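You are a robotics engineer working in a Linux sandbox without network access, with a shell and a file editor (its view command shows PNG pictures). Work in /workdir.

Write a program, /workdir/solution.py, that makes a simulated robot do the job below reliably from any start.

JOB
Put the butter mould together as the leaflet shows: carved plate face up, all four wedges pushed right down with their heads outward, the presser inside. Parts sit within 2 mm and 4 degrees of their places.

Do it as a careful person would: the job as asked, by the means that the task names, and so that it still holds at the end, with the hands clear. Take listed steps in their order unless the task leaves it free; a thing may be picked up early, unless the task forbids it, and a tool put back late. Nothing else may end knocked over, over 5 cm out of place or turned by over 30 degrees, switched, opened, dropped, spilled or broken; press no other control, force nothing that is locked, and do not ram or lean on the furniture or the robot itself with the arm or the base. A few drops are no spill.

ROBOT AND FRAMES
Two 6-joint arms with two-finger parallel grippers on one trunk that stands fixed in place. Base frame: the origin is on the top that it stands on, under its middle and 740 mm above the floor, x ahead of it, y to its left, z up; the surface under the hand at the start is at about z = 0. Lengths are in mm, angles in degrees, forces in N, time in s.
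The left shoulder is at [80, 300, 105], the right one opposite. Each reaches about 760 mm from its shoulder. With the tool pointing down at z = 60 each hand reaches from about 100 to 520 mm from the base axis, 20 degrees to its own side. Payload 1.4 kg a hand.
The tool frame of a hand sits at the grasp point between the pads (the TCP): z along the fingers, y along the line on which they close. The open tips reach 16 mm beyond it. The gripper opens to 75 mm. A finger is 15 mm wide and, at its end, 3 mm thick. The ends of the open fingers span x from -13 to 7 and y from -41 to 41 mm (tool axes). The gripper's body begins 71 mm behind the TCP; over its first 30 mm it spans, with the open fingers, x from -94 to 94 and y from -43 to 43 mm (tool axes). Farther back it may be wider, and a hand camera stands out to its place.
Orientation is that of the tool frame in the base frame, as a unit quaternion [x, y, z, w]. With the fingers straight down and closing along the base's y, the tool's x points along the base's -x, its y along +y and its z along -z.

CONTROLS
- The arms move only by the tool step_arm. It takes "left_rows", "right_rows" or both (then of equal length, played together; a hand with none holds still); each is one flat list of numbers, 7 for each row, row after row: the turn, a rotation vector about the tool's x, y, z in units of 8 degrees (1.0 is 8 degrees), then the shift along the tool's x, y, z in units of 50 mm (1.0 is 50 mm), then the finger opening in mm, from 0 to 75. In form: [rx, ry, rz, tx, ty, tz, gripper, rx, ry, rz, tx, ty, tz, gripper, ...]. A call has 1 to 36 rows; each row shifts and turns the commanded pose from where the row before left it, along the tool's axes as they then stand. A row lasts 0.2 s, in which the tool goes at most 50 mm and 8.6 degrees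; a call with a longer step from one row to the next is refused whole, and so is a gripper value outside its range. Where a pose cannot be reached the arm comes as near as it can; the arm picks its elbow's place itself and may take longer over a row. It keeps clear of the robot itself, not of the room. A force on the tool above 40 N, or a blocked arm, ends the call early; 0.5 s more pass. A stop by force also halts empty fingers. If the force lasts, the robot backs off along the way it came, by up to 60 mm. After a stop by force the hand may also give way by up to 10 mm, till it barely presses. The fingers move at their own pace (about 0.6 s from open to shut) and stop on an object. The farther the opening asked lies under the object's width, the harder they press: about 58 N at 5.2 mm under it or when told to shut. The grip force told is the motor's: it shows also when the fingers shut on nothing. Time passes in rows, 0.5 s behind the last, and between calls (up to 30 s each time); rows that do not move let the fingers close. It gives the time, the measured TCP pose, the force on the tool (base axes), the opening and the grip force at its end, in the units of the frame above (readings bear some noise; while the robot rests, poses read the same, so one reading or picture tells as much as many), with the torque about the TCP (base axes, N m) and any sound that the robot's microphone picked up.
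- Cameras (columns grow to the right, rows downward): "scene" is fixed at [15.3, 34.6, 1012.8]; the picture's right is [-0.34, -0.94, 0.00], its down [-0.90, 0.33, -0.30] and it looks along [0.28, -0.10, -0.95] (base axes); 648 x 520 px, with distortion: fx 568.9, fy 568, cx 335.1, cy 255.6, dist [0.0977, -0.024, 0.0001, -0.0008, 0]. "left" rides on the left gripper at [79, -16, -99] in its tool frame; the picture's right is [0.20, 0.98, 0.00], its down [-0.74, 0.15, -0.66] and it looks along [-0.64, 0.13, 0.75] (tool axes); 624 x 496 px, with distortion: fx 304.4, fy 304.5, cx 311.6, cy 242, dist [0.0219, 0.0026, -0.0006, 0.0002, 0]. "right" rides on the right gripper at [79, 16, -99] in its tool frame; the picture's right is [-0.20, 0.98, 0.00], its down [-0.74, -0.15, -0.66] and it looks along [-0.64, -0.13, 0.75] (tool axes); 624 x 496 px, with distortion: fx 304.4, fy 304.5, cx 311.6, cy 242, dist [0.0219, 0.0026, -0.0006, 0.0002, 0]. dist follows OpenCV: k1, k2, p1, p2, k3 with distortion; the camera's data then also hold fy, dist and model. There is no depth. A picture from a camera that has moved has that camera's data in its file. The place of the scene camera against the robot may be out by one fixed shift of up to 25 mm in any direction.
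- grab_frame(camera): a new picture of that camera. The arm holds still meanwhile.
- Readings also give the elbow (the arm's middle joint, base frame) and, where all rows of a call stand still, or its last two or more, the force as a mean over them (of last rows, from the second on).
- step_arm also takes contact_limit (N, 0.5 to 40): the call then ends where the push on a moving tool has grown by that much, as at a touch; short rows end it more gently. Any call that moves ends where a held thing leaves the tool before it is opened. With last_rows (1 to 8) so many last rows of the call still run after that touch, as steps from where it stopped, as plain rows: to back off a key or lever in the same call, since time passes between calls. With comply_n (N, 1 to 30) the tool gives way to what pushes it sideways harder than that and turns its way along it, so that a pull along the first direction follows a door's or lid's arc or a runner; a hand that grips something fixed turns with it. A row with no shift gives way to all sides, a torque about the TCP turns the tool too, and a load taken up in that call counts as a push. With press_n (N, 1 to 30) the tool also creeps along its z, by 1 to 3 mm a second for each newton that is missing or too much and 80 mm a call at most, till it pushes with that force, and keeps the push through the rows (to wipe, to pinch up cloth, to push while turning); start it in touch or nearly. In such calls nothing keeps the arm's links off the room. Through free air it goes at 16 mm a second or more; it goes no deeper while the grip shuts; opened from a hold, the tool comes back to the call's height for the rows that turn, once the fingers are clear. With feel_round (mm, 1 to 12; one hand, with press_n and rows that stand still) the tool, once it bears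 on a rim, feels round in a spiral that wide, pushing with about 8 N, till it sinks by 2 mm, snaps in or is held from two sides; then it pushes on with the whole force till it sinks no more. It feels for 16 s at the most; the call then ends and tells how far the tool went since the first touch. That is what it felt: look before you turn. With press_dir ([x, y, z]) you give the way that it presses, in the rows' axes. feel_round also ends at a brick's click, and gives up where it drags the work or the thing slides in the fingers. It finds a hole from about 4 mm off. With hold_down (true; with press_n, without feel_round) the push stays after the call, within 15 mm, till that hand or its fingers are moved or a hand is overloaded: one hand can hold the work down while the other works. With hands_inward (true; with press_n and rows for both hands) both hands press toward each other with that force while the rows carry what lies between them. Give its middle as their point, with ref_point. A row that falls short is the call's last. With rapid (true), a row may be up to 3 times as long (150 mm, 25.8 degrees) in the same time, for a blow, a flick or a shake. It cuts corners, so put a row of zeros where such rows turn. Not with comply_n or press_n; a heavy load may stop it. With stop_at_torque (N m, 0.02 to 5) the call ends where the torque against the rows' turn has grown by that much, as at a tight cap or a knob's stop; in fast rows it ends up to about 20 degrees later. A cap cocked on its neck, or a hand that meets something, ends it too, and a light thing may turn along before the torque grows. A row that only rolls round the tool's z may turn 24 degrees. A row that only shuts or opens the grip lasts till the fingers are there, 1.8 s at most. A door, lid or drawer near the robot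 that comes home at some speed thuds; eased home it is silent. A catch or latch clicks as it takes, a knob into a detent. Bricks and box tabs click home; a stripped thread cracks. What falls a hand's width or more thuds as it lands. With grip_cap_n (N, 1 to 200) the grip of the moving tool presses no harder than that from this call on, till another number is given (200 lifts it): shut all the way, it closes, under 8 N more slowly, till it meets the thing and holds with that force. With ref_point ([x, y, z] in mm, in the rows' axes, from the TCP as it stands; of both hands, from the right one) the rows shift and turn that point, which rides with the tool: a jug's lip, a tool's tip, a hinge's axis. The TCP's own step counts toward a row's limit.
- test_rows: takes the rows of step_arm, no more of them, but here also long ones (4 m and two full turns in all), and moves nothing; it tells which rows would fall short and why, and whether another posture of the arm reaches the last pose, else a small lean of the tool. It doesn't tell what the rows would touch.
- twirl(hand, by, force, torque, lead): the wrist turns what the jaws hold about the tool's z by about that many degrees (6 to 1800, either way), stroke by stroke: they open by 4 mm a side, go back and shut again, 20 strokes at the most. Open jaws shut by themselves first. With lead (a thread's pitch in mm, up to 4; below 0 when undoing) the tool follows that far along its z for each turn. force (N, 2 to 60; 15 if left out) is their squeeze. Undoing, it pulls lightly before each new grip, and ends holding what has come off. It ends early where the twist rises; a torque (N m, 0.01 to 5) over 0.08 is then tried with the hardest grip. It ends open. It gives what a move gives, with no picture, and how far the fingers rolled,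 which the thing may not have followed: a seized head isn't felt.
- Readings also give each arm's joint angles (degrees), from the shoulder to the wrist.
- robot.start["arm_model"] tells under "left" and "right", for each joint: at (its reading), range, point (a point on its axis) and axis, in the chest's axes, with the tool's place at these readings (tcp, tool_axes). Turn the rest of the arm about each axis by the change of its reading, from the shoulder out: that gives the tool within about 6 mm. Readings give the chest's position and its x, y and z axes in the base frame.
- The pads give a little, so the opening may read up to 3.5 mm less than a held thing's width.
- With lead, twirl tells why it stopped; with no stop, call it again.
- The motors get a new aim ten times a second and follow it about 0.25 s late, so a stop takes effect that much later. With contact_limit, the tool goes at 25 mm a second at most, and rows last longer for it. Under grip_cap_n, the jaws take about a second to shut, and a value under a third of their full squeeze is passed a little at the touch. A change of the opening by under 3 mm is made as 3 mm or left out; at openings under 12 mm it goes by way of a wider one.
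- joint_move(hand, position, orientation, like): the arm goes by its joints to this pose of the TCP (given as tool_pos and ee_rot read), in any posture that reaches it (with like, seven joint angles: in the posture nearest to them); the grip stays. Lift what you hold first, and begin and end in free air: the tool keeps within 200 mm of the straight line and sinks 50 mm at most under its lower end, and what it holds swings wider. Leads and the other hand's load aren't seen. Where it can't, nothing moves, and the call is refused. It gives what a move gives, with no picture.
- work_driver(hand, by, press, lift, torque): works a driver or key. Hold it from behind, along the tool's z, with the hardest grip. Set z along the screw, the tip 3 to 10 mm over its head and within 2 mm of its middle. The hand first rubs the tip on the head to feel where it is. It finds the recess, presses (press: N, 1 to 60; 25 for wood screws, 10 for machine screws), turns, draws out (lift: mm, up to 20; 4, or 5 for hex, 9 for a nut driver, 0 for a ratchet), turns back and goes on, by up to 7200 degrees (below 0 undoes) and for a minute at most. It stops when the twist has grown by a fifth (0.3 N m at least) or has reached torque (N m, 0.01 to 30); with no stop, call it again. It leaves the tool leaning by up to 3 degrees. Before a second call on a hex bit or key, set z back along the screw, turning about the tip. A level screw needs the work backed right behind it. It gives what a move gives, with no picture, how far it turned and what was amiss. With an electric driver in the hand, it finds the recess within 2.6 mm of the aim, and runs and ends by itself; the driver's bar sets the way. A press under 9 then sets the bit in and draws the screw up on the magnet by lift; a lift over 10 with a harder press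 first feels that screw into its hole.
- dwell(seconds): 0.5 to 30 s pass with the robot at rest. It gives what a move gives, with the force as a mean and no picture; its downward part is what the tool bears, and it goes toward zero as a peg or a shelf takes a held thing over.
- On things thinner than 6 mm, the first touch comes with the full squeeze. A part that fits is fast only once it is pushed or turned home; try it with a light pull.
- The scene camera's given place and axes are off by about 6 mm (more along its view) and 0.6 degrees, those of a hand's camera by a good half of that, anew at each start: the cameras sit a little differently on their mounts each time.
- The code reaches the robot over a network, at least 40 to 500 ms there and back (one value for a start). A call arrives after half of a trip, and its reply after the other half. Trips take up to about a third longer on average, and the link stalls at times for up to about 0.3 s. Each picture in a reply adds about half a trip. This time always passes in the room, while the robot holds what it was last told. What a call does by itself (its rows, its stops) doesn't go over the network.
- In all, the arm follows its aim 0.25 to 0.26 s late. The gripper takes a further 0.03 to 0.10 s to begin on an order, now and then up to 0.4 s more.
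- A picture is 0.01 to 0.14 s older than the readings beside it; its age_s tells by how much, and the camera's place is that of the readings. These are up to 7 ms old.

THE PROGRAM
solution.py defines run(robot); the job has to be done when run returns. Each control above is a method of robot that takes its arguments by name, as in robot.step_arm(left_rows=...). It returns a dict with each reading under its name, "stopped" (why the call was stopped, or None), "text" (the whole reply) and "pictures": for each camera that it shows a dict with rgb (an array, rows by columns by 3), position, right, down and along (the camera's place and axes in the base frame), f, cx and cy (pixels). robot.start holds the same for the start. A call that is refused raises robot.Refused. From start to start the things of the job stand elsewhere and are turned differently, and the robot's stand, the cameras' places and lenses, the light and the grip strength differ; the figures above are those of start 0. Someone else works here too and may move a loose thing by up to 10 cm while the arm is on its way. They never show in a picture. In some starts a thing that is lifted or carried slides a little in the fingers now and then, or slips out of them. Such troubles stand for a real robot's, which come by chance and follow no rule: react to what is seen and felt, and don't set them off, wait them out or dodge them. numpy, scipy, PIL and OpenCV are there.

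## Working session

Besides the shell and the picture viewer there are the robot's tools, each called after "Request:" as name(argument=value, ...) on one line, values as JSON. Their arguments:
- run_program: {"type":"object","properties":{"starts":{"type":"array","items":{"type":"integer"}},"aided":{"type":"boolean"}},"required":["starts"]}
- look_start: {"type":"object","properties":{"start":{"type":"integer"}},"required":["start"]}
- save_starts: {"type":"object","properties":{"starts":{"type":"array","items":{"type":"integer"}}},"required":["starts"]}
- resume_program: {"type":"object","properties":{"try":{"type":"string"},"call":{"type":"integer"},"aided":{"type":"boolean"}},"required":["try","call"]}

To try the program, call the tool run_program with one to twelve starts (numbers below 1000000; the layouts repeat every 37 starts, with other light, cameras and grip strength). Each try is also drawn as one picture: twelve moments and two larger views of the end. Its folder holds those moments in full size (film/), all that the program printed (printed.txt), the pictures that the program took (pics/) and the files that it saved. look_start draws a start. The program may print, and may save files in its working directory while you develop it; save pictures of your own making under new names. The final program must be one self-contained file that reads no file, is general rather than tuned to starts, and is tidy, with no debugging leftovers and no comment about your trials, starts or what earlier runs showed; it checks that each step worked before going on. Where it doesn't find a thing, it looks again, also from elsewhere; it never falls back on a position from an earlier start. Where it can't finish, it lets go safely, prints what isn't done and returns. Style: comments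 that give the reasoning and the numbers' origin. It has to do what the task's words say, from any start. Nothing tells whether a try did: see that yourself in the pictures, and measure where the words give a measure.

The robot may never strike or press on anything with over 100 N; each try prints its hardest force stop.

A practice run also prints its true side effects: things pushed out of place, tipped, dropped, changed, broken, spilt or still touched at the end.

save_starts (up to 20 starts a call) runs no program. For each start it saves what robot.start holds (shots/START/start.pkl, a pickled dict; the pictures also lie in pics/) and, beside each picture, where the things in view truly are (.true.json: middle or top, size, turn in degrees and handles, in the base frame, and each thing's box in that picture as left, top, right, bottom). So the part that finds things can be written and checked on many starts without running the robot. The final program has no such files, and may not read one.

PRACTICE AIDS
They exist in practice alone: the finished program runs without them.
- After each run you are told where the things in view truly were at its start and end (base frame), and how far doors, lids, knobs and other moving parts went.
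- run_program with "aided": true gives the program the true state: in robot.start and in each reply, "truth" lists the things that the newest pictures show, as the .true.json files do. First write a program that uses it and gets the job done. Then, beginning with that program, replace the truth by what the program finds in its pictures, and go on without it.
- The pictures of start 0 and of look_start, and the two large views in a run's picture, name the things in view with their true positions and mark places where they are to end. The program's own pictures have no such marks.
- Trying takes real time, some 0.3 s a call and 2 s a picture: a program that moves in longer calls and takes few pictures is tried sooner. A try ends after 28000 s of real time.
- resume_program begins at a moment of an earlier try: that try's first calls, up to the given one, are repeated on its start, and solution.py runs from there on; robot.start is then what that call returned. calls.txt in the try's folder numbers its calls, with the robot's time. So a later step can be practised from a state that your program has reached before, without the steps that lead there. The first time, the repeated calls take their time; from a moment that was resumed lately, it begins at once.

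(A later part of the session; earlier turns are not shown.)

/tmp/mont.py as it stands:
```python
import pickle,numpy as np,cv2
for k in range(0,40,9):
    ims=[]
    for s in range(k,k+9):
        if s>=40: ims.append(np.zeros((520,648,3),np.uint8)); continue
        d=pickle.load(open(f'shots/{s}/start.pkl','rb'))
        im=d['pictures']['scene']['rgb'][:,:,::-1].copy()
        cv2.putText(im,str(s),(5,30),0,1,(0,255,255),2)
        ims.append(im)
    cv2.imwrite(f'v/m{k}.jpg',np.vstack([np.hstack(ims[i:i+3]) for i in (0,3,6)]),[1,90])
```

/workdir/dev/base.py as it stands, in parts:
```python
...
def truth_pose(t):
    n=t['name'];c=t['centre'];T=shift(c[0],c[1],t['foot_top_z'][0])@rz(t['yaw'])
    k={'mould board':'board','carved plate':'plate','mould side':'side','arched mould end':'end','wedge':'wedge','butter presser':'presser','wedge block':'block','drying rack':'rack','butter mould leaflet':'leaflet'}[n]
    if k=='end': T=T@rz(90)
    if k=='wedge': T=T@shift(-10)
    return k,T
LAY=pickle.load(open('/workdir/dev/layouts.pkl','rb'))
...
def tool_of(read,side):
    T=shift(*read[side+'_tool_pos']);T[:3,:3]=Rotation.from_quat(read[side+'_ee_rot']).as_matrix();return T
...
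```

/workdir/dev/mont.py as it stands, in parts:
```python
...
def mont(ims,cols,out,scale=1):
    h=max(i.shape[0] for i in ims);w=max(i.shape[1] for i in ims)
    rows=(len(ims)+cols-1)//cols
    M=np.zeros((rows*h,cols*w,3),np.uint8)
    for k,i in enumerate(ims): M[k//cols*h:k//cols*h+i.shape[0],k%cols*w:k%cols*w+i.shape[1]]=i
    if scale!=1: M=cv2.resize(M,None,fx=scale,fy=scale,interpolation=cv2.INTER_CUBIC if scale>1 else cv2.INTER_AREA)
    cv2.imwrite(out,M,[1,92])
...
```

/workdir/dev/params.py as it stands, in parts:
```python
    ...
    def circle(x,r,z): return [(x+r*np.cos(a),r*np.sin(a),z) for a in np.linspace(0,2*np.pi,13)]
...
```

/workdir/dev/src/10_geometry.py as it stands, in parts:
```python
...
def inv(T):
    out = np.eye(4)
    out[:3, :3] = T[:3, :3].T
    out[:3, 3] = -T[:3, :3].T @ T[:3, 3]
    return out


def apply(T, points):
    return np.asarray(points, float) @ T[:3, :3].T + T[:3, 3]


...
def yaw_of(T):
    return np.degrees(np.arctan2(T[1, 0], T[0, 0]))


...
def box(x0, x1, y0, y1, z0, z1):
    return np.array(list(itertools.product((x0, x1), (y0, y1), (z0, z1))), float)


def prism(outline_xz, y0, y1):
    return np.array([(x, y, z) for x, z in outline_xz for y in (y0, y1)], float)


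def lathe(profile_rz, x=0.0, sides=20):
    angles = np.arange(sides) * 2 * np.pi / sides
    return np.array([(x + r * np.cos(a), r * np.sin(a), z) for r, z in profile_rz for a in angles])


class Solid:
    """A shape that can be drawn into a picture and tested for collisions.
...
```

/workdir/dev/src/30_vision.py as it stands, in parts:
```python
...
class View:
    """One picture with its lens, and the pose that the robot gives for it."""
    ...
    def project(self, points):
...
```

View /workdir/start0/pics/000_scene.png

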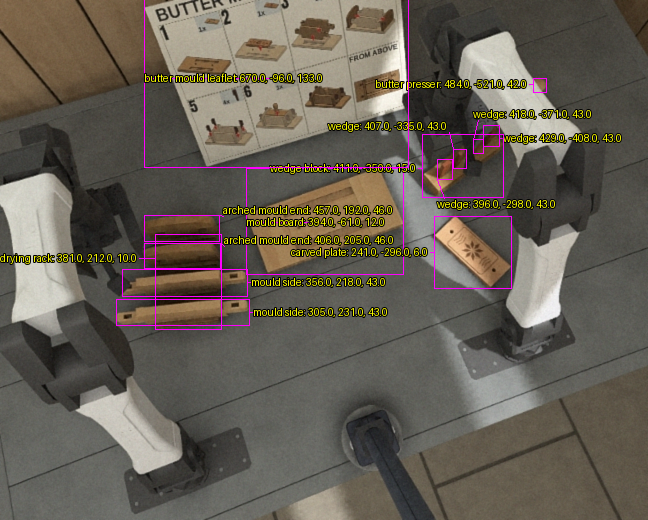

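```bash
cd /workdir; cat dev/explib.py dev/dry.py dev/mont.py dev/crop.py; python3 -c "
exec(open('dev/base.py').read())
b=pickle.load(open('dev/ba.pkl','rb'))
print(type(b)); 
p=b if isinstance(b,dict) else b[0]
print({k:round(float(v),2) for k,v in p.items()})
print(LAY[0])
for s in range(37):
    d={}
    for t in LAY[s]:
        k,T=truth_pose(t)
        d.setdefault(k,T)
    print(s,' '.join('%s(%4.0f,%4.0f,%4.0f)'%(k[:4],d[k][0,3],d[k][1,3],yaw_of(d[k])) if k in d else '%s(   ?,   ?,   ?)'%k[:4] for k in ['rack','board','plate','block','presser','leaflet']))
"
```

```text
import numpy as np, pickle, json, time
from scipy.spatial.transform import Rotation as Rot
np.set_printoptions(suppress=True,precision=2,linewidth=150)
def rz(a):
    c,s=np.cos(np.radians(a)),np.sin(np.radians(a)); return np.array([[c,-s,0],[s,c,0],[0,0,1.]])
def ry(a):
    c,s=np.cos(np.radians(a)),np.sin(np.radians(a)); return np.array([[c,0,s],[0,1.,0],[-s,0,c]])
def rx(a):
    c,s=np.cos(np.radians(a)),np.sin(np.radians(a)); return np.array([[1.,0,0],[0,c,-s],[0,s,c]])
DOWN=np.diag([-1.,1,-1])
LO=np.array([-148,-88,2,-88,-88,-118.]);HI=np.array([148,118,175,88,88,118.])
def fk(sg,q):
    R0=rz(q[0]);R1=R0@ry(q[1]);R2=R1@ry(q[2]-90);R3=R2@ry(q[3]-90);R=R3@rx(q[4])@rz(q[5])
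    p=np.array([60,300*sg,105.])+R0@[20,0,0]+R1@[0,0,264]+R2@[245,0,60]+R3@[0,0,-74]+R@[-44,0,-166.25]
    return p,R@DOWN
def ik(sg,p,R):
    w=p+R@[-44,0,-166.25]-[60,300*sg,105.]
    q0=np.degrees(np.arctan2(w[1],w[0]))
    M=rz(-q0)@R@DOWN
    pitch=np.degrees(np.arctan2(M[0,2],M[2,2]));q4=np.degrees(np.arcsin(-M[1,2]));q5=np.degrees(np.arctan2(M[1,0],M[1,1]))
    a=rz(-q0)@w+ry(pitch)@[0,0,74]-[20,0,0]
    l1,l2=264,np.hypot(245,60);d=np.hypot(a[0],a[2])
    if d>l1+l2-3: return None
    q1=np.degrees(np.arctan2(a[0],a[2])-np.arccos((l1*l1+d*d-l2*l2)/(2*l1*d)))
    q2=np.degrees(np.arccos((d*d-l1*l1-l2*l2)/(2*l1*l2))+np.arctan2(60,245))
    q=np.array([q0,q1,q2,pitch+180-q1-q2,q4,q5])
    return q if np.all(q>LO+1) and np.all(q<HI-1) else None
class A:
    def __init__(s,robot,side):
        s.r=robot; s.side=side; s.last=robot.start; s.sg=1 if side=='left' else -1
        s.p,s.R=s.meas(); s.g=75
    def meas(s):
        return np.array(s.last[s.side+'_tool_pos']),Rot.from_quat(s.last[s.side+'_ee_rot']).as_matrix()
    def play(s,poses,g,**kw):
        rows=[];p,R=s.p,s.R
        for p2,R2 in poses:
            rows.append(list(Rot.from_matrix(R.T@R2).as_rotvec(degrees=True)/8)+list(R.T@(p2-p)/50)+[g]);p,R=p2,R2
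        for i in range(0,len(rows),36):
            s.last=s.r.step_arm(**{s.side+'_rows':[float(x) for r in rows[i:i+36] for x in r]},**kw)
        s.p,s.R,s.g=p,R,g
        pm,Rm=s.meas()
        print(s.side,'cmd',p.round(1),'err',(pm-p).round(1),Rot.from_matrix(Rm@R.T).as_rotvec(degrees=True).round(2),'F',s.last[s.side+'_wrist_force'],'gap',s.last[s.side+'_finger_gap'],'t',s.last['t'],s.last['stopped'],[k+str(v) for k,v in s.last.items() if 'reach' in k])
        if s.last['stopped']: s.p,s.R=pm,Rm
        return s.last
    def go(s,p,R=None,g=None,step=40,ang=7,**kw):
        p=np.array(p,float); R=s.R if R is None else R; g=s.g if g is None else g
        dv=Rot.from_matrix(s.R.T@R).as_rotvec(degrees=True)
        n=max(1,int(np.ceil(max(np.linalg.norm(p-s.p)/step,np.linalg.norm(dv)/ang))))
        poses=[(s.p+(p-s.p)*k/n,s.R@Rot.from_rotvec(dv*k/n,degrees=True).as_matrix()) for k in range(1,n+1)]
        assert all(ik(s.sg,*x) is not None for x in poses),'unreachable'
        return s.play(poses,g,**kw)
    def jgo(s,p,R,g=None,**kw):
        g=s.g if g is None else g
        q0=ik(s.sg,s.p,s.R);q1=ik(s.sg,np.array(p,float),R); assert q1 is not None
        for n in range(1,100):
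            poses=[fk(s.sg,q0+(q1-q0)*k/n) for k in range(n+1)]
            if all(np.linalg.norm(a[0]-b[0])<40 and Rot.from_matrix(a[1].T@b[1]).magnitude()<np.radians(7.5) for a,b in zip(poses,poses[1:])): break
        return s.play(poses[1:],g,**kw)
    def C(s):
        sg=s.sg
        C=np.array([[.2*sg,.98,0],[-.74,.15*sg,-.66],[-.64,.13*sg,.75]]).T
        u,_,v=np.linalg.svd(C);return u@v
    def cam_pose(s,cpos,target,zmin=110):
        cpos=np.array(cpos,float)
        al=np.array(target,float)-cpos; al/=np.linalg.norm(al)
        best=None
        for r in range(0,360,3):
            ri=np.cross(al,[0.01,0.02,1]); ri/=np.linalg.norm(ri); dn=np.cross(al,ri)
            R=np.array([ri,dn,al]).T@rz(r)@s.C().T
            p=cpos-R@np.array([79,-16*s.sg,-99]); q=ik(s.sg,p,R)
            if q is None or p[2]<zmin: continue
            c=abs(q[4])+abs(q[5])
            if best is None or c<best[0]: best=(c,p,R)
        return best and best[1:]
    def look(s,cpos,target,tag='',zmin=110):
        b=s.cam_pose(cpos,target,zmin)
        if b is None: print('cannot look',cpos,target); return
        s.jgo(*b); s.snap(tag)
    def snap(s,tag='',cam=None):
        r=s.r.grab_frame(camera=cam or s.side)
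        LOG.append(dict(tag=tag,cam=cam or s.side,pic=r['pictures'][cam or s.side],truth=r.get('truth'),read={k:v for k,v in s.last.items() if k not in('pictures','truth','text')},cmd=(s.p,s.R)))
        return r
LOG=[]
def dump(robot):
    pickle.dump(dict(start=robot.start,log=LOG),open('log.pkl','wb'))
import sys,pickle
src=open('solution.py').read();g={};exec(src,g)
import numpy as np
class Rb:
    start=pickle.load(open(f'shots/{sys.argv[1]}/start.pkl','rb'))
    def step_arm(s,**k): return s.start
    def grab_frame(s,**k): return s.start
g['dump']=lambda r:0
g['run'](Rb())
import sys,pickle,numpy as np,cv2
def mont(ims,cols,out,scale=1):
    h=max(i.shape[0] for i in ims);w=max(i.shape[1] for i in ims)
    rows=(len(ims)+cols-1)//cols
    M=np.zeros((rows*h,cols*w,3),np.uint8)
    for k,i in enumerate(ims): M[k//cols*h:k//cols*h+i.shape[0],k%cols*w:k%cols*w+i.shape[1]]=i
    if scale!=1: M=cv2.resize(M,None,fx=scale,fy=scale,interpolation=cv2.INTER_CUBIC if scale>1 else cv2.INTER_AREA)
    cv2.imwrite(out,M,[1,92])
if __name__=='__main__':
    log=pickle.load(open(sys.argv[1]+'/log.pkl','rb'))['log']
    idx=eval(sys.argv[2]);ims=[]
    for i in idx:
        im=log[i]['pic']['rgb'][::-1,::-1,::-1].copy();cv2.putText(im,f"{i} {log[i]['tag']}",(5,20),0,.7,(0,255,255),2);ims.append(im)
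    mont(ims,int(sys.argv[3]),'v/m.jpg',float(sys.argv[4]) if len(sys.argv)>4 else 1)
import sys,pickle,numpy as np,cv2
sys.path.insert(0,'dev')
from mont import mont
def crop(rgb,x0,y0,w,h,z,grid=10,gain=1.4):
    im=cv2.resize(rgb[y0:y0+h,x0:x0+w,::-1],None,fx=z,fy=z,interpolation=cv2.INTER_CUBIC)
    im=np.clip(im*float(gain),0,255).astype(np.uint8)
    for x in range(-(-x0//grid)*grid,x0+w,grid):
        X=int((x-x0+.5)*z);cv2.line(im,(X,0),(X,6),(0,255,255));
        if x%(2*grid)==0: cv2.putText(im,str(x),(X-12,18),0,.4,(0,255,255))
    for y in range(-(-y0//grid)*grid,y0+h,grid):
        Y=int((y-y0+.5)*z);cv2.line(im,(0,Y),(6,Y),(0,255,255))
        if y%(2*grid)==0: cv2.putText(im,str(y),(8,Y+4),0,.4,(0,255,255))
    return im
<class 'tuple'>
{'bh': 14.98, 'gl': 70.74, 'gi': 28.44, 'go': 44.71, 'gz': 10.48, 'px': 52.05, 'pr': 2.79, 'ph': 20.61, 'hx': 52.0, 'hr': 4.0, 'k3': 14.03, 'kc': 72.17, 'kf': 13.15, 'kd': 18.62, 'pt': 1.33, 'sl': 70.02, 't0': 23.59, 't1': 47.81, 'tc': 2.53, 'tx': 106.67, 's0': 83.66, 's1': 96.96, 'sw': 3.66, 'tw': 7.66, 'e1': 59.72, 'm0': 16.8, 'm1': 42.4, 'mi': 28.44, 'mo': 44.65, 'e2': 70.05, 'e3': 75.18, 'wh': 37.82, 'wb': 11.84, 'wt': 7.28, 'wc': 4.72, 'wd': 6.33, 'kh': 12.46, 'k0': 10.03, 'k1': 14.15, 'ka': 47.92, 'kb': 57.18, 'k2': 8.1, 'r0': 7.72, 'ri': 8.73, 'ro': 15.06}
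[{'name': 'mould board', 'centre': [394.0, -61.0, 12.0], 'size': [270.0, 124.0, 24.0], 'yaw': -89.0, 'tilt': 0, 'foot_top_z': [0.0, 24.0], 'box': [458, -22, 642, 187]}, {'name': 'carved plate', 'centre': [241.0, -296.0, 6.0], 'size': [138.0, 56.0, 11.0], 'yaw': -157.0, 'tilt': 0, 'foot_top_z': [0.0, 11.0]}, {'name': 'mould side', 'centre': [305.0, 231.0, 43.0], 'size': [220.0, 15.0, 70.0], 'yaw': -104.0, 'tilt': 0, 'foot_top_z': [8.0, 78.0]}, {'name': 'arched mould end', 'centre': [406.0, 205.0, 46.0], 'size': [14.0, 120.0, 76.0], 'yaw': -14.0, 'tilt': 0, 'foot_top_z': [8.0, 84.0]}, {'name': 'wedge', 'centre': [396.0, -298.0, 43.0], 'size': [20.0, 7.0, 74.0], 'yaw': -73.0, 'tilt': 1, 'foot_top_z': [6.0, 80.0], 'box': [288, 136, 327, 199]}, {'name': 'wedge', 'centre': [407.0, -335.0, 43.0], 'size': [20.0, 7.0, 74.0], 'yaw': -73.0, 'tilt': 1, 'foot_top_z': [6.0, 80.0], 'box': [232, 165, 276, 228]}, {'name': 'mould side', 'centre': [356.0, 218.0, 43.0], 'size': [220.0, 15.0, 70.0], 'yaw': -104.0, 'tilt': 0, 'foot_top_z': [8.0, 78.0]}, {'name': 'arched mould end', 'centre': [457.0, 192.0, 46.0], 'size': [14.0, 120.0, 76.0], 'yaw': -14.0, 'tilt': 0, 'foot_top_z': [8.0, 84.0]}, {'name': 'wedge', 'centre': [418.0, -371.0, 43.0], 'size': [20.0, 7.0, 74.0], 'yaw': -73.0, 'tilt': 1, 'foot_top_z': [6.0, 80.0], 'box': [185, 190, 233, 253]}, {'name': 'wedge', 'centre': [429.0, -408.0, 43.0], 'size': [20.0, 7.0, 74.0], 'yaw': -73.0, 'tilt': 1, 'foot_top_z': [6.0, 80.0], 'box': [143, 213, 194, 275]}, {'name': 'butter presser', 'centre': [484.0, -521.0, 42.0], 'size': [138.0, 56.0, 84.0], 'yaw': -156.0, 'tilt': 0, 'foot_top_z': [0.0, 84.0], 'box': [16, 211, 177, 350]}, {'name': 'wedge block', 'centre': [411.0, -350.0, 15.0], 'size': [160.0, 44.0, 30.0], 'yaw': -73.0, 'tilt': 0, 'foot_top_z':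 [0.0, 30.0], 'box': [139, 80, 362, 250]}, {'name': 'drying rack', 'centre': [381.0, 212.0, 10.0], 'size': [190.0, 110.0, 20.0], 'yaw': -14.0, 'tilt': 0, 'foot_top_z': [0.0, 20.0]}, {'name': 'butter mould leaflet', 'centre': [670.0, -96.0, 133.0], 'size': [420.0, 193.0, 265.0], 'yaw': -92.0, 'tilt': 0, 'foot_top_z': [0.0, 265.0], 'box': [345, 252, 642, 504]}]
0 rack( 381, 212, -14) boar( 394, -61, -89) plat( 241,-296,-157) bloc( 411,-350, -73) pres( 484,-521,-156) leaf( 670, -96, -92)
1 rack(   ?,   ?,   ?) boar( 455,  48,  84) plat( 212, -32,-171) bloc( 235,-181,-156) pres( 212, 174,-120) leaf( 575,-252,-167)
2 rack( 248, 460,  -9) boar( 294, 173,  78) plat( 320,-100, -93) bloc( 440,-110, -82) pres( 255,-327,-121) leaf(   ?,   ?,   ?)
3 rack( 280, 477,  11) boar( 302, 185,  29) plat( 238, -60,  55) bloc( 537,-122,-108) pres( 393,-288,  93) leaf(   ?,   ?,   ?)
4 rack( 367, 258,  -3) boar( 309, -60, -29) plat( 362,-331,-110) bloc( 470,-325, -76) pres( 332,-494, 171) leaf( 643, -90, -91)
5 rack( 240, 665, -11) boar( 247, 363, -98) plat( 389, 123,-123) bloc( 525, 100, -65) pres( 327, -60,  31) leaf( 610, 429, -83)
6 rack( 436, 219, -18) boar( 462, -60,  88) plat( 224,-198, -85) bloc( 459,-340,-126) pres( 194,-342,-172) leaf( 679,   0, -92)
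7 rack( 317, 487, -17) boar( 298, 170,-142) plat( 292, -83,  62) bloc( 459,-131, -89) pres( 264,-331, 163) leaf( 627,  93, -97)
8 rack( 436, 363, -31) boar( 415,  50,-114) plat( 215,-141, -65) bloc( 430,-223, -71) pres( 325,-423,-121) leaf( 668, -14, -88)
9 rack( 314, 419,   0) boar( 294, 143,  26) plat( 193, -85, 152) bloc( 437, -94, -68) pres( 307,-282, 155) leaf(   ?,   ?,   ?)
10 rack( 271, 477,   6) boar( 343, 200,-115) plat( 292, -90,-175) bloc( 448,-138, -80) pres( 512,-321,-148) leaf(   ?,   ?,   ?)
11 rack( 297, 395,  10) boar( 282, 167,  -4) plat( 225, -64,-124) bloc( 421,-154, -88) pres( 252,-345,-177) leaf( 584,  26, -91)
12 rack( 287, 540, -30) boar( 369, 207, 158) plat( 335,  -5,-100) bloc( 495, -23, -88) pres( 326,-168,  -3) leaf( 678, 257, -91)
13 rack( 231, 435, -18) boar( 296, 118, -11) plat( 352,-127, -73) bloc( 522, -94, -66) pres( 352,-357,-175) leaf(   ?,   ?,   ?)
14 rack( 310, 289, -28) boar( 362, -19, -22) plat( 219,-227,  25) bloc( 517,-332, -79) pres( 352,-441,-154) leaf( 663,  30, -88)
15 rack( 402, 237, -18) boar( 337, -77, -96) plat( 299,-353, 159) bloc( 479,-371, -87) pres( 289,-562, 107) leaf( 651, -53, -82)
16 rack( 367, 267,  28) boar( 251, -38,-131) plat( 174,-305,-101) bloc( 396,-350, -81) pres( 340,-494,-168) leaf( 583, -75, -81)
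17 rack( 398, 489,  32) boar( 305, 200, -27) plat( 299, -36, -89) bloc( 445,-136, -64) pres( 304,-333, 115) leaf( 634,  75, -86)
18 rack( 329, 220, -23) boar( 254, -39,  20) plat( 266,-297,-121) bloc( 449,-277,-112) pres( 330,-498, -81) leaf( 673,  27, -89)
19 rack( 408, 225, -22) boar( 270, -61,  24) plat( 244,-292, 100) bloc( 359,-292, -75) pres( 315,-540, 130) leaf( 587,-150,-102)
20 rack( 286, 466, -24) boar( 361, 124,  -1) plat( 258, -43, -95) bloc( 417,-111, -91) pres( 257,-299,  52) leaf(   ?,   ?,   ?)
21 rack( 331, 265, -33) boar( 290, -67, -79) plat( 288,-305, -39) bloc( 481,-262,-105) pres( 376,-460,-100) leaf( 677, -22, -84)
22 rack( 351, 238,   2) boar( 218, -11, -20) plat( 255,-300,-108) bloc( 401,-264, -94) pres( 302,-465,  74) leaf( 641,-162, -75)
23 rack( 386, 232,  -7) boar( 307, -21,-149) plat( 358,-344, -93) bloc( 445,-263, -87) pres( 154,-437,-150) leaf( 689, -50, -88)
24 rack( 421, 281,  25) boar( 310, -30,  34) plat( 242,-280,-119) bloc( 428,-268, -89) pres( 267,-467, -18) leaf( 627,-121, -94)
25 rack( 299, 332,  33) boar( 360, -29,-163) plat( 305,-288,-117) bloc( 482,-284, -58) pres( 371,-477,  55) leaf( 655,  61, -90)
26 rack( 316, 246, -22) boar( 304, -23,  15) plat( 332,-222, -79) bloc( 426,-225, -98) pres( 312,-415,-109) leaf( 603, -87, -99)
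27 rack( 394, 257,  -3) boar( 269, -55,-156) plat( 380,-288,-159) bloc( 511,-277, -92) pres( 380,-471, 138) leaf( 676, -13, -86)
28 rack( 320, 354,   5) boar( 379, 124,-164) plat( 187, -74, 157) bloc( 457, -86,-116) pres( 325,-316, -65) leaf( 667, 165, -90)
29 rack( 417, 325, -31) boar( 267, -24,  30) plat( 339,-234,-101) bloc( 479,-203, -99) pres( 433,-429, 142) leaf( 655,   3, -94)
30 rack( 430, 295, -14) boar( 468,  22, -89) plat( 210, -89,  42) bloc( 428,-249, -75) pres( 227,-395, 141) leaf( 690,  -1, -92)
31 rack( 272, 333, -21) boar( 347,  64, -99) plat( 270,-171,-148) bloc( 474,-144, -87) pres( 372,-374,-178) leaf( 652, -73, -84)
32 rack( 257, 213, -16) boar( 351,  -1,   0) plat( 285,-233, -71) bloc( 413,-197, -95) pres( 480,-485, -42) leaf( 635, -72, -82)
33 rack( 368, 221, -21) boar( 290, -20, -31) plat( 187,-263,-124) bloc( 385,-309, -79) pres( 279,-527, -31) leaf( 581,-134, -84)
34 rack( 338, 288,  20) boar( 260, -23,  -3) plat( 248,-265,-100) bloc( 401,-247,-124) pres( 456,-387,  16) leaf( 586,  31, -92)
35 rack( 309, 223, -11) boar( 388, -50,  93) plat( 296,-329, 106) bloc( 442,-317, -93) pres( 427,-505,  35) leaf( 640, -26, -85)
36 rack( 294, 375, -36) boar( 259, 147,  24) plat( 264, -90,  50) bloc( 421,-114, -77) pres( 284,-310, -24) leaf( 608,  44, -89)
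```

```bash
cd /workdir; ls runs v; ls runs/008_start0 runs/008_start0/pics | head -60; cat runs/008_start0/calls.txt | head
```

```text
runs:
002_start1
004_start0
005_start0
006_start0
007_start0
008_start0

v:
m.jpg
m0.jpg
m1.jpg
m18.jpg
m2.jpg
m27.jpg
m36.jpg
m9.jpg
runs/008_start0:
calls.txt
film
film.png
log.pkl
pics
printed.txt
solution.py

runs/008_start0/pics:
000_left.json
000_left.png
000_right.json
000_right.png
000_scene.json
000_scene.png
006_left.json
006_left.png
010_left.json
010_left.png
013_left.json
013_left.png
017_left.json
017_left.png
021_left.json
021_left.png
024_left.json
024_left.png
028_left.json
028_left.png
031_left.json
031_left.png
035_left.json
035_left.png
1 1.8 s step_arm
2 3.5 s step_arm
3 6.0 s step_arm
4 9.2 s step_arm
5 9.4 s grab_frame
6 11.7 s step_arm
7 12.5 s step_arm
8 12.7 s grab_frame
9 14.9 s step_arm
10 15.8 s step_arm
```

```bash
cd /workdir; python3 -c "
import pickle
for r in ['005_start0','007_start0','008_start0']:
    L=pickle.load(open('runs/'+r+'/log.pkl','rb'))['log']
    print(r,[(i,l['cam'],l['tag']) for i,l in enumerate(L)])
"; ls runs/004_start0/pics runs/006_start0/pics | grep png; python3 dev/mont.py runs/005_start0 "range(6)" 3 0.8
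```

```text
005_start0 [(0, 'left', 'home'), (1, 'right', 'home'), (2, 'scene', 'scene'), (3, 'right', 'leaflet'), (4, 'right', 'leaflet'), (5, 'right', 'leaflet'), (6, 'right', 'leaflet'), (7, 'right', 'leaflet'), (8, 'right', 'board'), (9, 'right', 'board'), (10, 'right', 'board'), (11, 'right', 'board'), (12, 'right', 'board'), (13, 'right', 'board'), (14, 'right', 'plate'), (15, 'right', 'plate'), (16, 'right', 'plate'), (17, 'right', 'plate'), (18, 'right', 'wedges'), (19, 'right', 'wedges'), (20, 'right', 'wedges'), (21, 'right', 'wedges'), (22, 'right', 'presser'), (23, 'right', 'presser'), (24, 'left', 'rack'), (25, 'left', 'rack'), (26, 'left', 'rack'), (27, 'left', 'rack'), (28, 'left', 'rack'), (29, 'left', 'rack'), (30, 'left', 'rack'), (31, 'left', 'rack'), (32, 'left', 'rack')]
007_start0 [(0, 'right', 'gap75'), (1, 'right', 'gap56'), (2, 'right', 'gap30'), (3, 'right', 'gap15'), (4, 'right', 'gap0'), (5, 'right', 'gap75'), (6, 'left', 'gap75'), (7, 'left', 'gap56'), (8, 'left', 'gap30'), (9, 'left', 'gap15'), (10, 'left', 'gap0'), (11, 'left', 'gap75'), (12, 'left', 'other'), (13, 'left', 'other'), (14, 'left', 'other'), (15, 'left', 'other'), (16, 'right', 'wedges'), (17, 'right', 'wedges'), (18, 'right', 'wedges'), (19, 'right', 'presser'), (20, 'right', 'presser'), (21, 'right', 'presser'), (22, 'left', 'rack'), (23, 'left', 'rack'), (24, 'left', 'rack'), (25, 'left', 'rack'), (26, 'left', 'rack'), (27, 'left', 'rack'), (28, 'left', 'rack'), (29, 'left', 'rack'), (30, 'left', 'rack')]
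008_start0 [(0, 'left', 'other'), (1, 'left', 'other'), (2, 'left', 'other'), (3, 'left', 'other'), (4, 'left', 'other'), (5, 'left', 'other'), (6, 'left', 'other'), (7, 'left', 'other'), (8, 'left', 'other')]
000_left.png
000_right.png
000_scene.png
003_scene.png
005_right.png
007_right.png
009_right.png
012_right.png
014_right.png
016_right.png
019_right.png
021_right.png
000_left.png
000_right.png
000_scene.png
005_right.png
007_right.png
009_right.png
012_right.png
014_right.png
016_right.png
020_left.png
022_left.png
025_left.png
027_left.png
029_left.png
035_left.png
```

View /workdir/v/m.jpg

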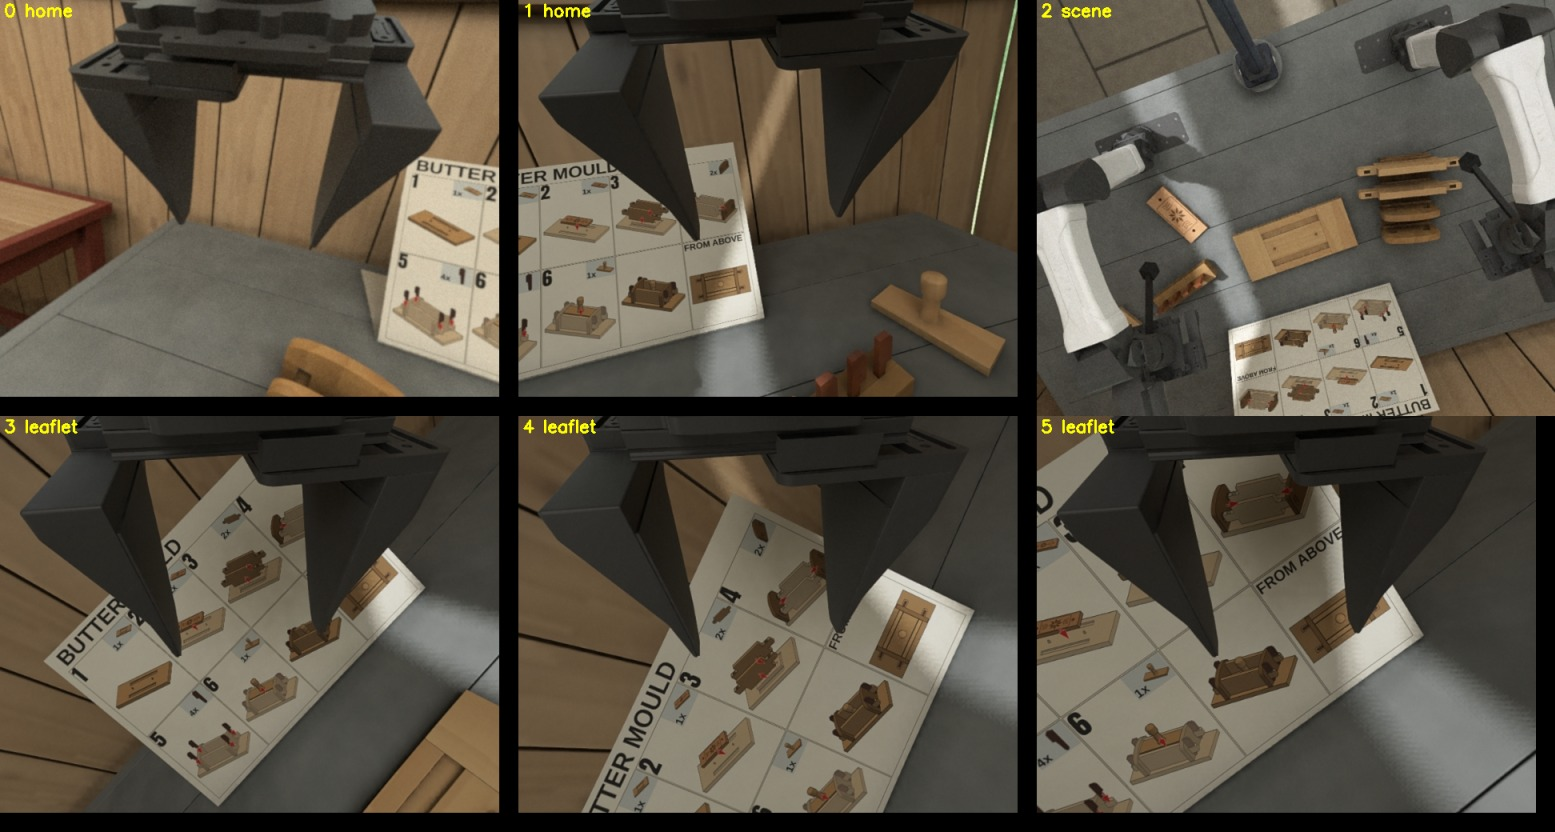

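```bash
cd /workdir; python3 - <<'E'
exec(open('dev/base.py').read())
L=pickle.load(open('runs/008_start0/log.pkl','rb'))['log']
ims=[]
B=Solid([box(-94,12,-43,43,-101,-71)])
Cm=Solid([box(64,94,1,31,-114,-84)])
for i,l in enumerate(L):
    v=View(l['pic']);T=inv(v.given)@tool_of(l['read'],'right')
    im=(255*(v.rgb[:,:,::-1]/255)**.55).astype(np.uint8).copy()
    for S in(B,Cm):
        for u in v.project(apply(T,S.points)): cv2.circle(im,tuple(int(x) for x in u),0,(0,255,0),-1)
    ims.append(im[::-1,::-1])
mont(ims,3,'v/m.jpg',1)
E
```

```text
(no output)
```

View /workdir/v/m.jpg

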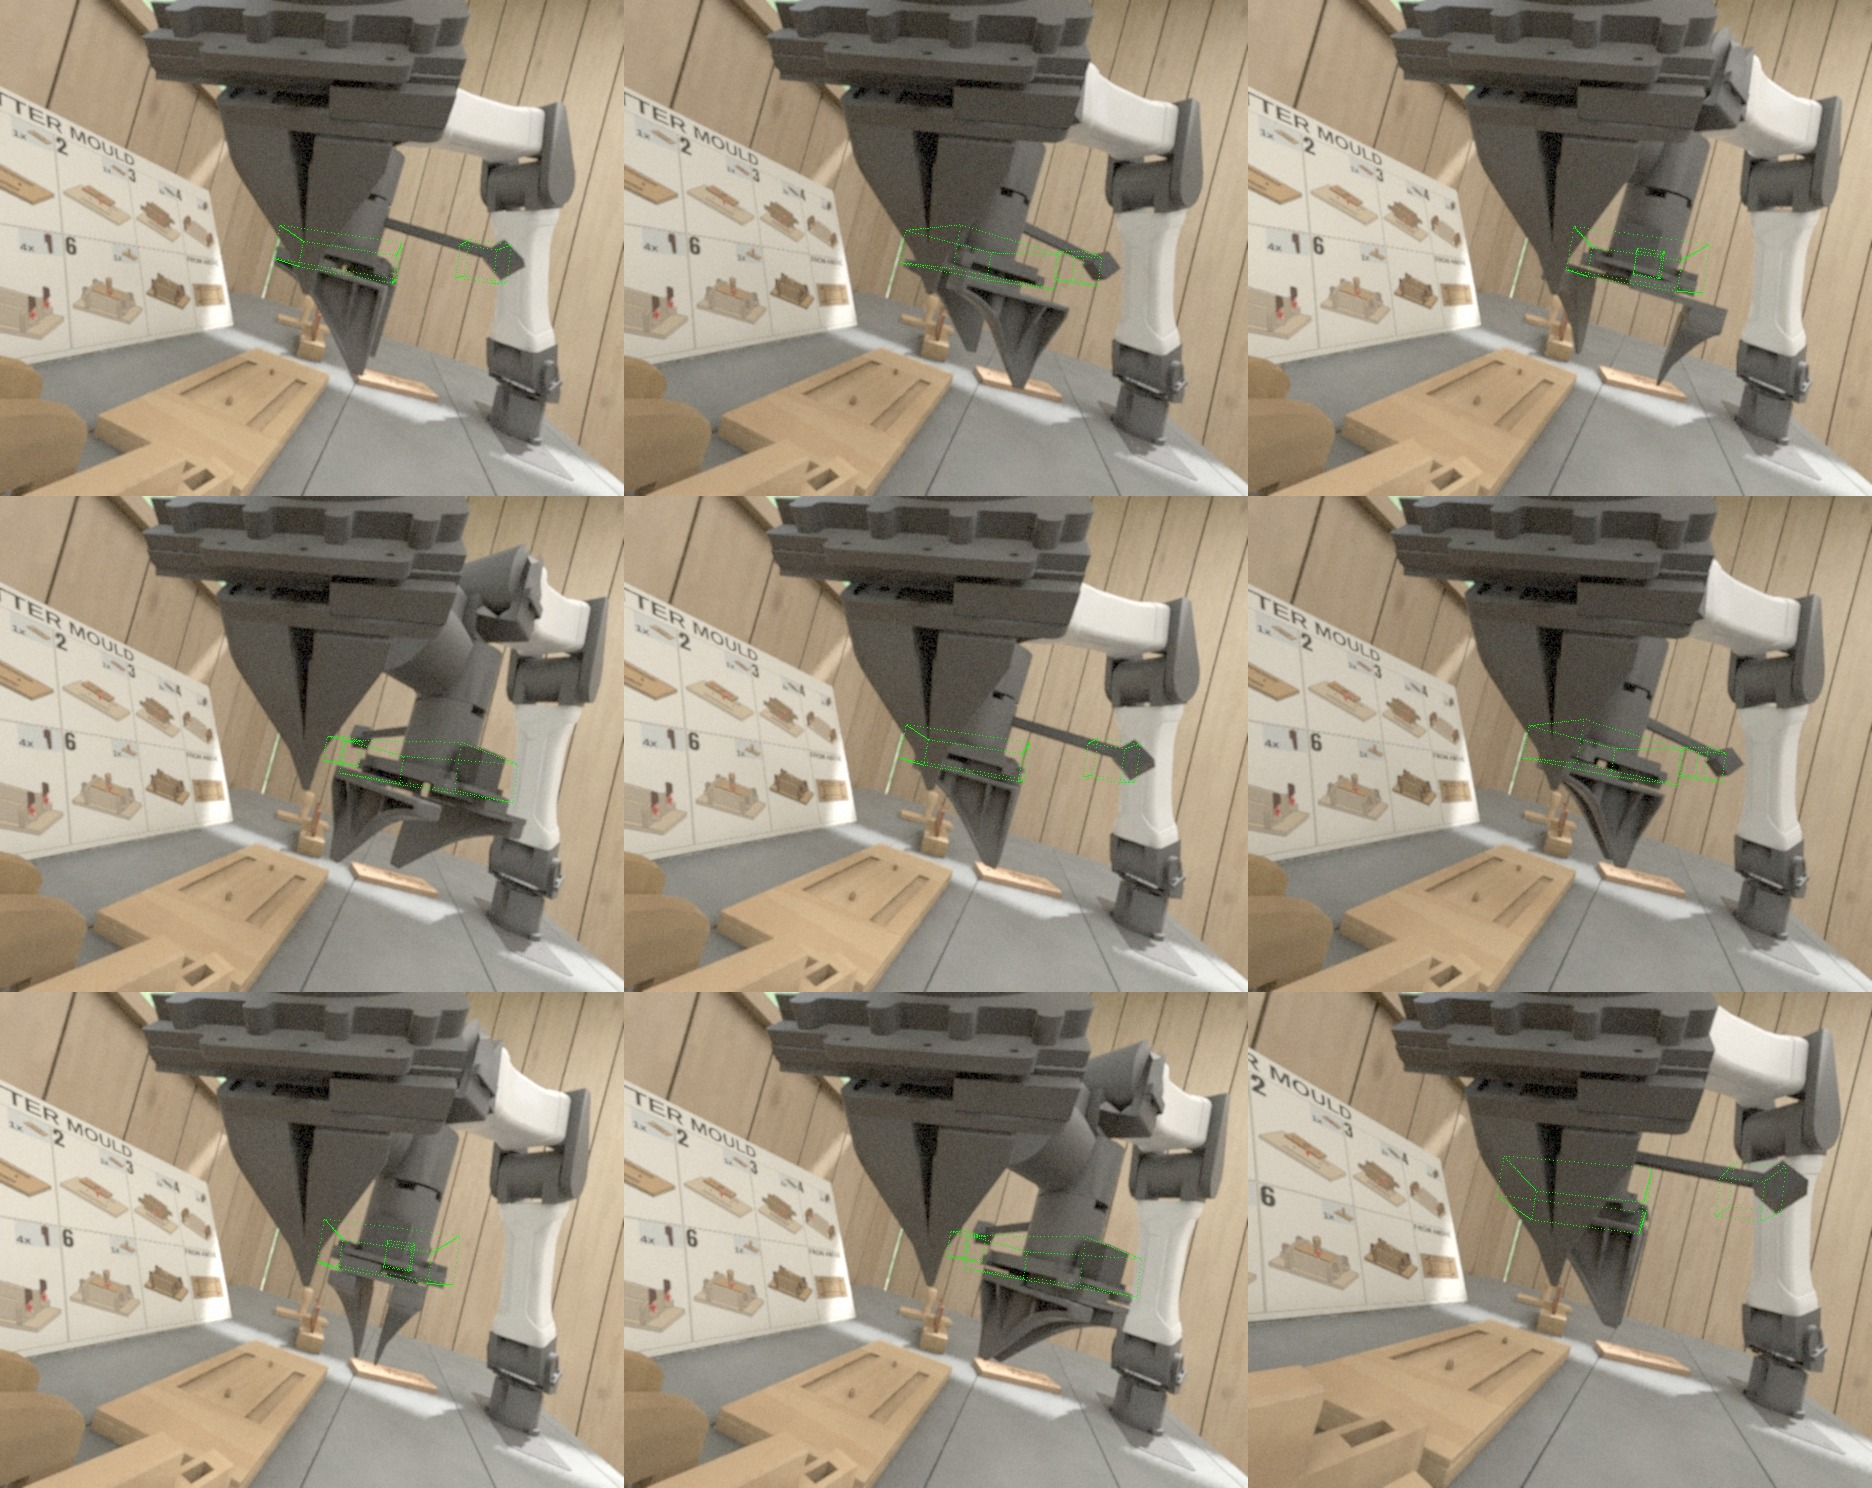

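```bash
cd /workdir; cat > dev/src/15_shapes.py <<'E'

# ---------------------------------------------------------------------------
# The shapes, as measured in close pictures. A part's x runs along it and its
# origin is the middle of its underside; a wedge's origin is the tip of its
# straight back, and its head stands out toward +x.
# ---------------------------------------------------------------------------

BOTH = (-1, 1)
BOARD_TOP, GROOVE_FLOOR, PLATE_TOP = 15.0, 10.0, 26.0
SIDE_Y = 36.5        # the middle of the grooves and of the mortises
SHOULDER_X = 70.0    # where a side's tenons begin
TENON_TOP = 47.5
RACK_FLOOR, RACK_SLOTS = 8.0, (-78, -26, 26, 78)
WEDGE_TIPS_IN_BLOCK = [(x, 0, 6) for x in (-64, -26, 12, 50)]


def circle(x, radius, z):
    return [(x + radius * np.cos(a), radius * np.sin(a), z) for a in np.linspace(0, 2 * np.pi, 13)]


def board_shape():
    pieces = [box(-135, 135, -62, 62, 0, GROOVE_FLOOR), box(-70.7, 70.7, -28.4, 28.4, GROOVE_FLOOR, BOARD_TOP)]
    for s in BOTH:
        pieces += [box(s * 70.7, s * 135, -62, 62, GROOVE_FLOOR, BOARD_TOP),
                   box(-70.7, 70.7, s * 44.6, s * 62, GROOVE_FLOOR, BOARD_TOP),
                   lathe([(3, BOARD_TOP), (3, 20.5), (1.3, 24)], s * 52, 12)]
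    return Solid(pieces)


def side_shape():
    pieces = [box(-SHOULDER_X, SHOULDER_X, -7.5, 7.5, 0, 70)]
    low, top = TENON_TOP - 24, TENON_TOP
    for s in BOTH:
        chamfer = box(s * 110, s * 110, -5, 5, low + 2.5, top - 2.5)[4:]
        pieces += [box(s * SHOULDER_X, s * 83.6, -7.5, 7.5, low, top),
                   box(s * 83.6, s * 97, 3.75, 7.5, low, top), box(s * 83.6, s * 97, -7.5, -3.75, low, top),
                   np.vstack([box(s * 97, s * 106.7, -7.5, 7.5, low, top), chamfer])]
    return Solid(pieces)


def end_shape():
    low, top = 17.0, 42.5
    arch = [(s * x, z) for x, z in ((60, top), (60, 59.7), (45, 70.1), (22, 75.2)) for s in BOTH] + [(0, 76)]
    return Solid([box(-60, 60, -7, 7, 0, low), box(-28.4, 28.4, -7, 7, low, top), prism(arch, -7, 7)]
                 + [box(s * 44.6, s * 60, -7, 7, low, top) for s in BOTH])


def wedge_shape():
    return Solid([prism([(0, 0), (7.3, 0), (11.8, 37.8), (0, 37.8)], -3.5, 3.5),
                  prism([(0, 37.8), (19, 37.8), (19, 67.7), (15, 74), (0, 74)], -3.5, 3.5)], step=1.5)


def presser_shape():
    return Solid([box(-69, 69, -28, 28, 0, 12.4), lathe([(13, 12.4), (10, 18.6)]), lathe([(10, 18.6), (10, 48)]),
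                  lathe([(10, 48), (14.1, 57), (14.1, 78), (8, 84)])])


def rack_shape():
    return Solid([box(-95, 95, -55, 55, 0, RACK_FLOOR)]
                 + [box(x + s * 8.7, x + s * 15, -55, 55, RACK_FLOOR, 20) for x in RACK_SLOTS for s in BOTH])


SHAPES = {
    "board": board_shape(),
    "plate": Solid([box(-69, 69, -28, 28, 0, 11)], marks=[circle(s * 52, 4, 11) for s in BOTH]),
    "side": side_shape(),
    "end": end_shape(),
    "wedge": wedge_shape(),
    "presser": presser_shape(),
    "block": Solid([box(-80, 80, -22, 22, 0, 30)]),
    "rack": rack_shape(),
}
E
python3 - <<'E'
exec(open('/workdir/dev/base.py').read())
import os
# complete the layouts with what other starts / runs show
print([ (s,[k for k in ['rack','leaflet'] if k not in [truth_pose(t)[0] for t in LAY[s]]]) for s in range(37) if len(LAY[s])<14])
print([(truth_pose(t)[0],t['centre'],t['yaw']) for t in LAY[1]])
print(os.listdir('/workdir/runs/002_start1'))
E
```

```text
[(1, ['rack']), (2, ['leaflet']), (3, ['leaflet']), (9, ['leaflet']), (10, ['leaflet']), (13, ['leaflet']), (20, ['leaflet'])]
[('board', [455.0, 48.0, 12.0], 84.0), ('plate', [212.0, -32.0, 6.0], -171.0), ('side', [755.0, 141.0, 43.0], -176.0), ('end', [763.0, 37.0, 46.0], -86.0), ('wedge', [284.0, -160.0, 43.0], -156.0), ('wedge', [250.0, -175.0, 43.0], -156.0), ('side', [759.0, 89.0, 43.0], -176.0), ('end', [767.0, -15.0, 46.0], -86.0), ('wedge', [215.0, -190.0, 43.0], -156.0), ('wedge', [180.0, -206.0, 43.0], -156.0), ('presser', [212.0, 174.0, 42.0], -120.0), ('leaflet', [575.0, -252.0, 133.0], -167.0), ('block', [235.0, -181.0, 15.0], -156.0)]
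['pics']
```

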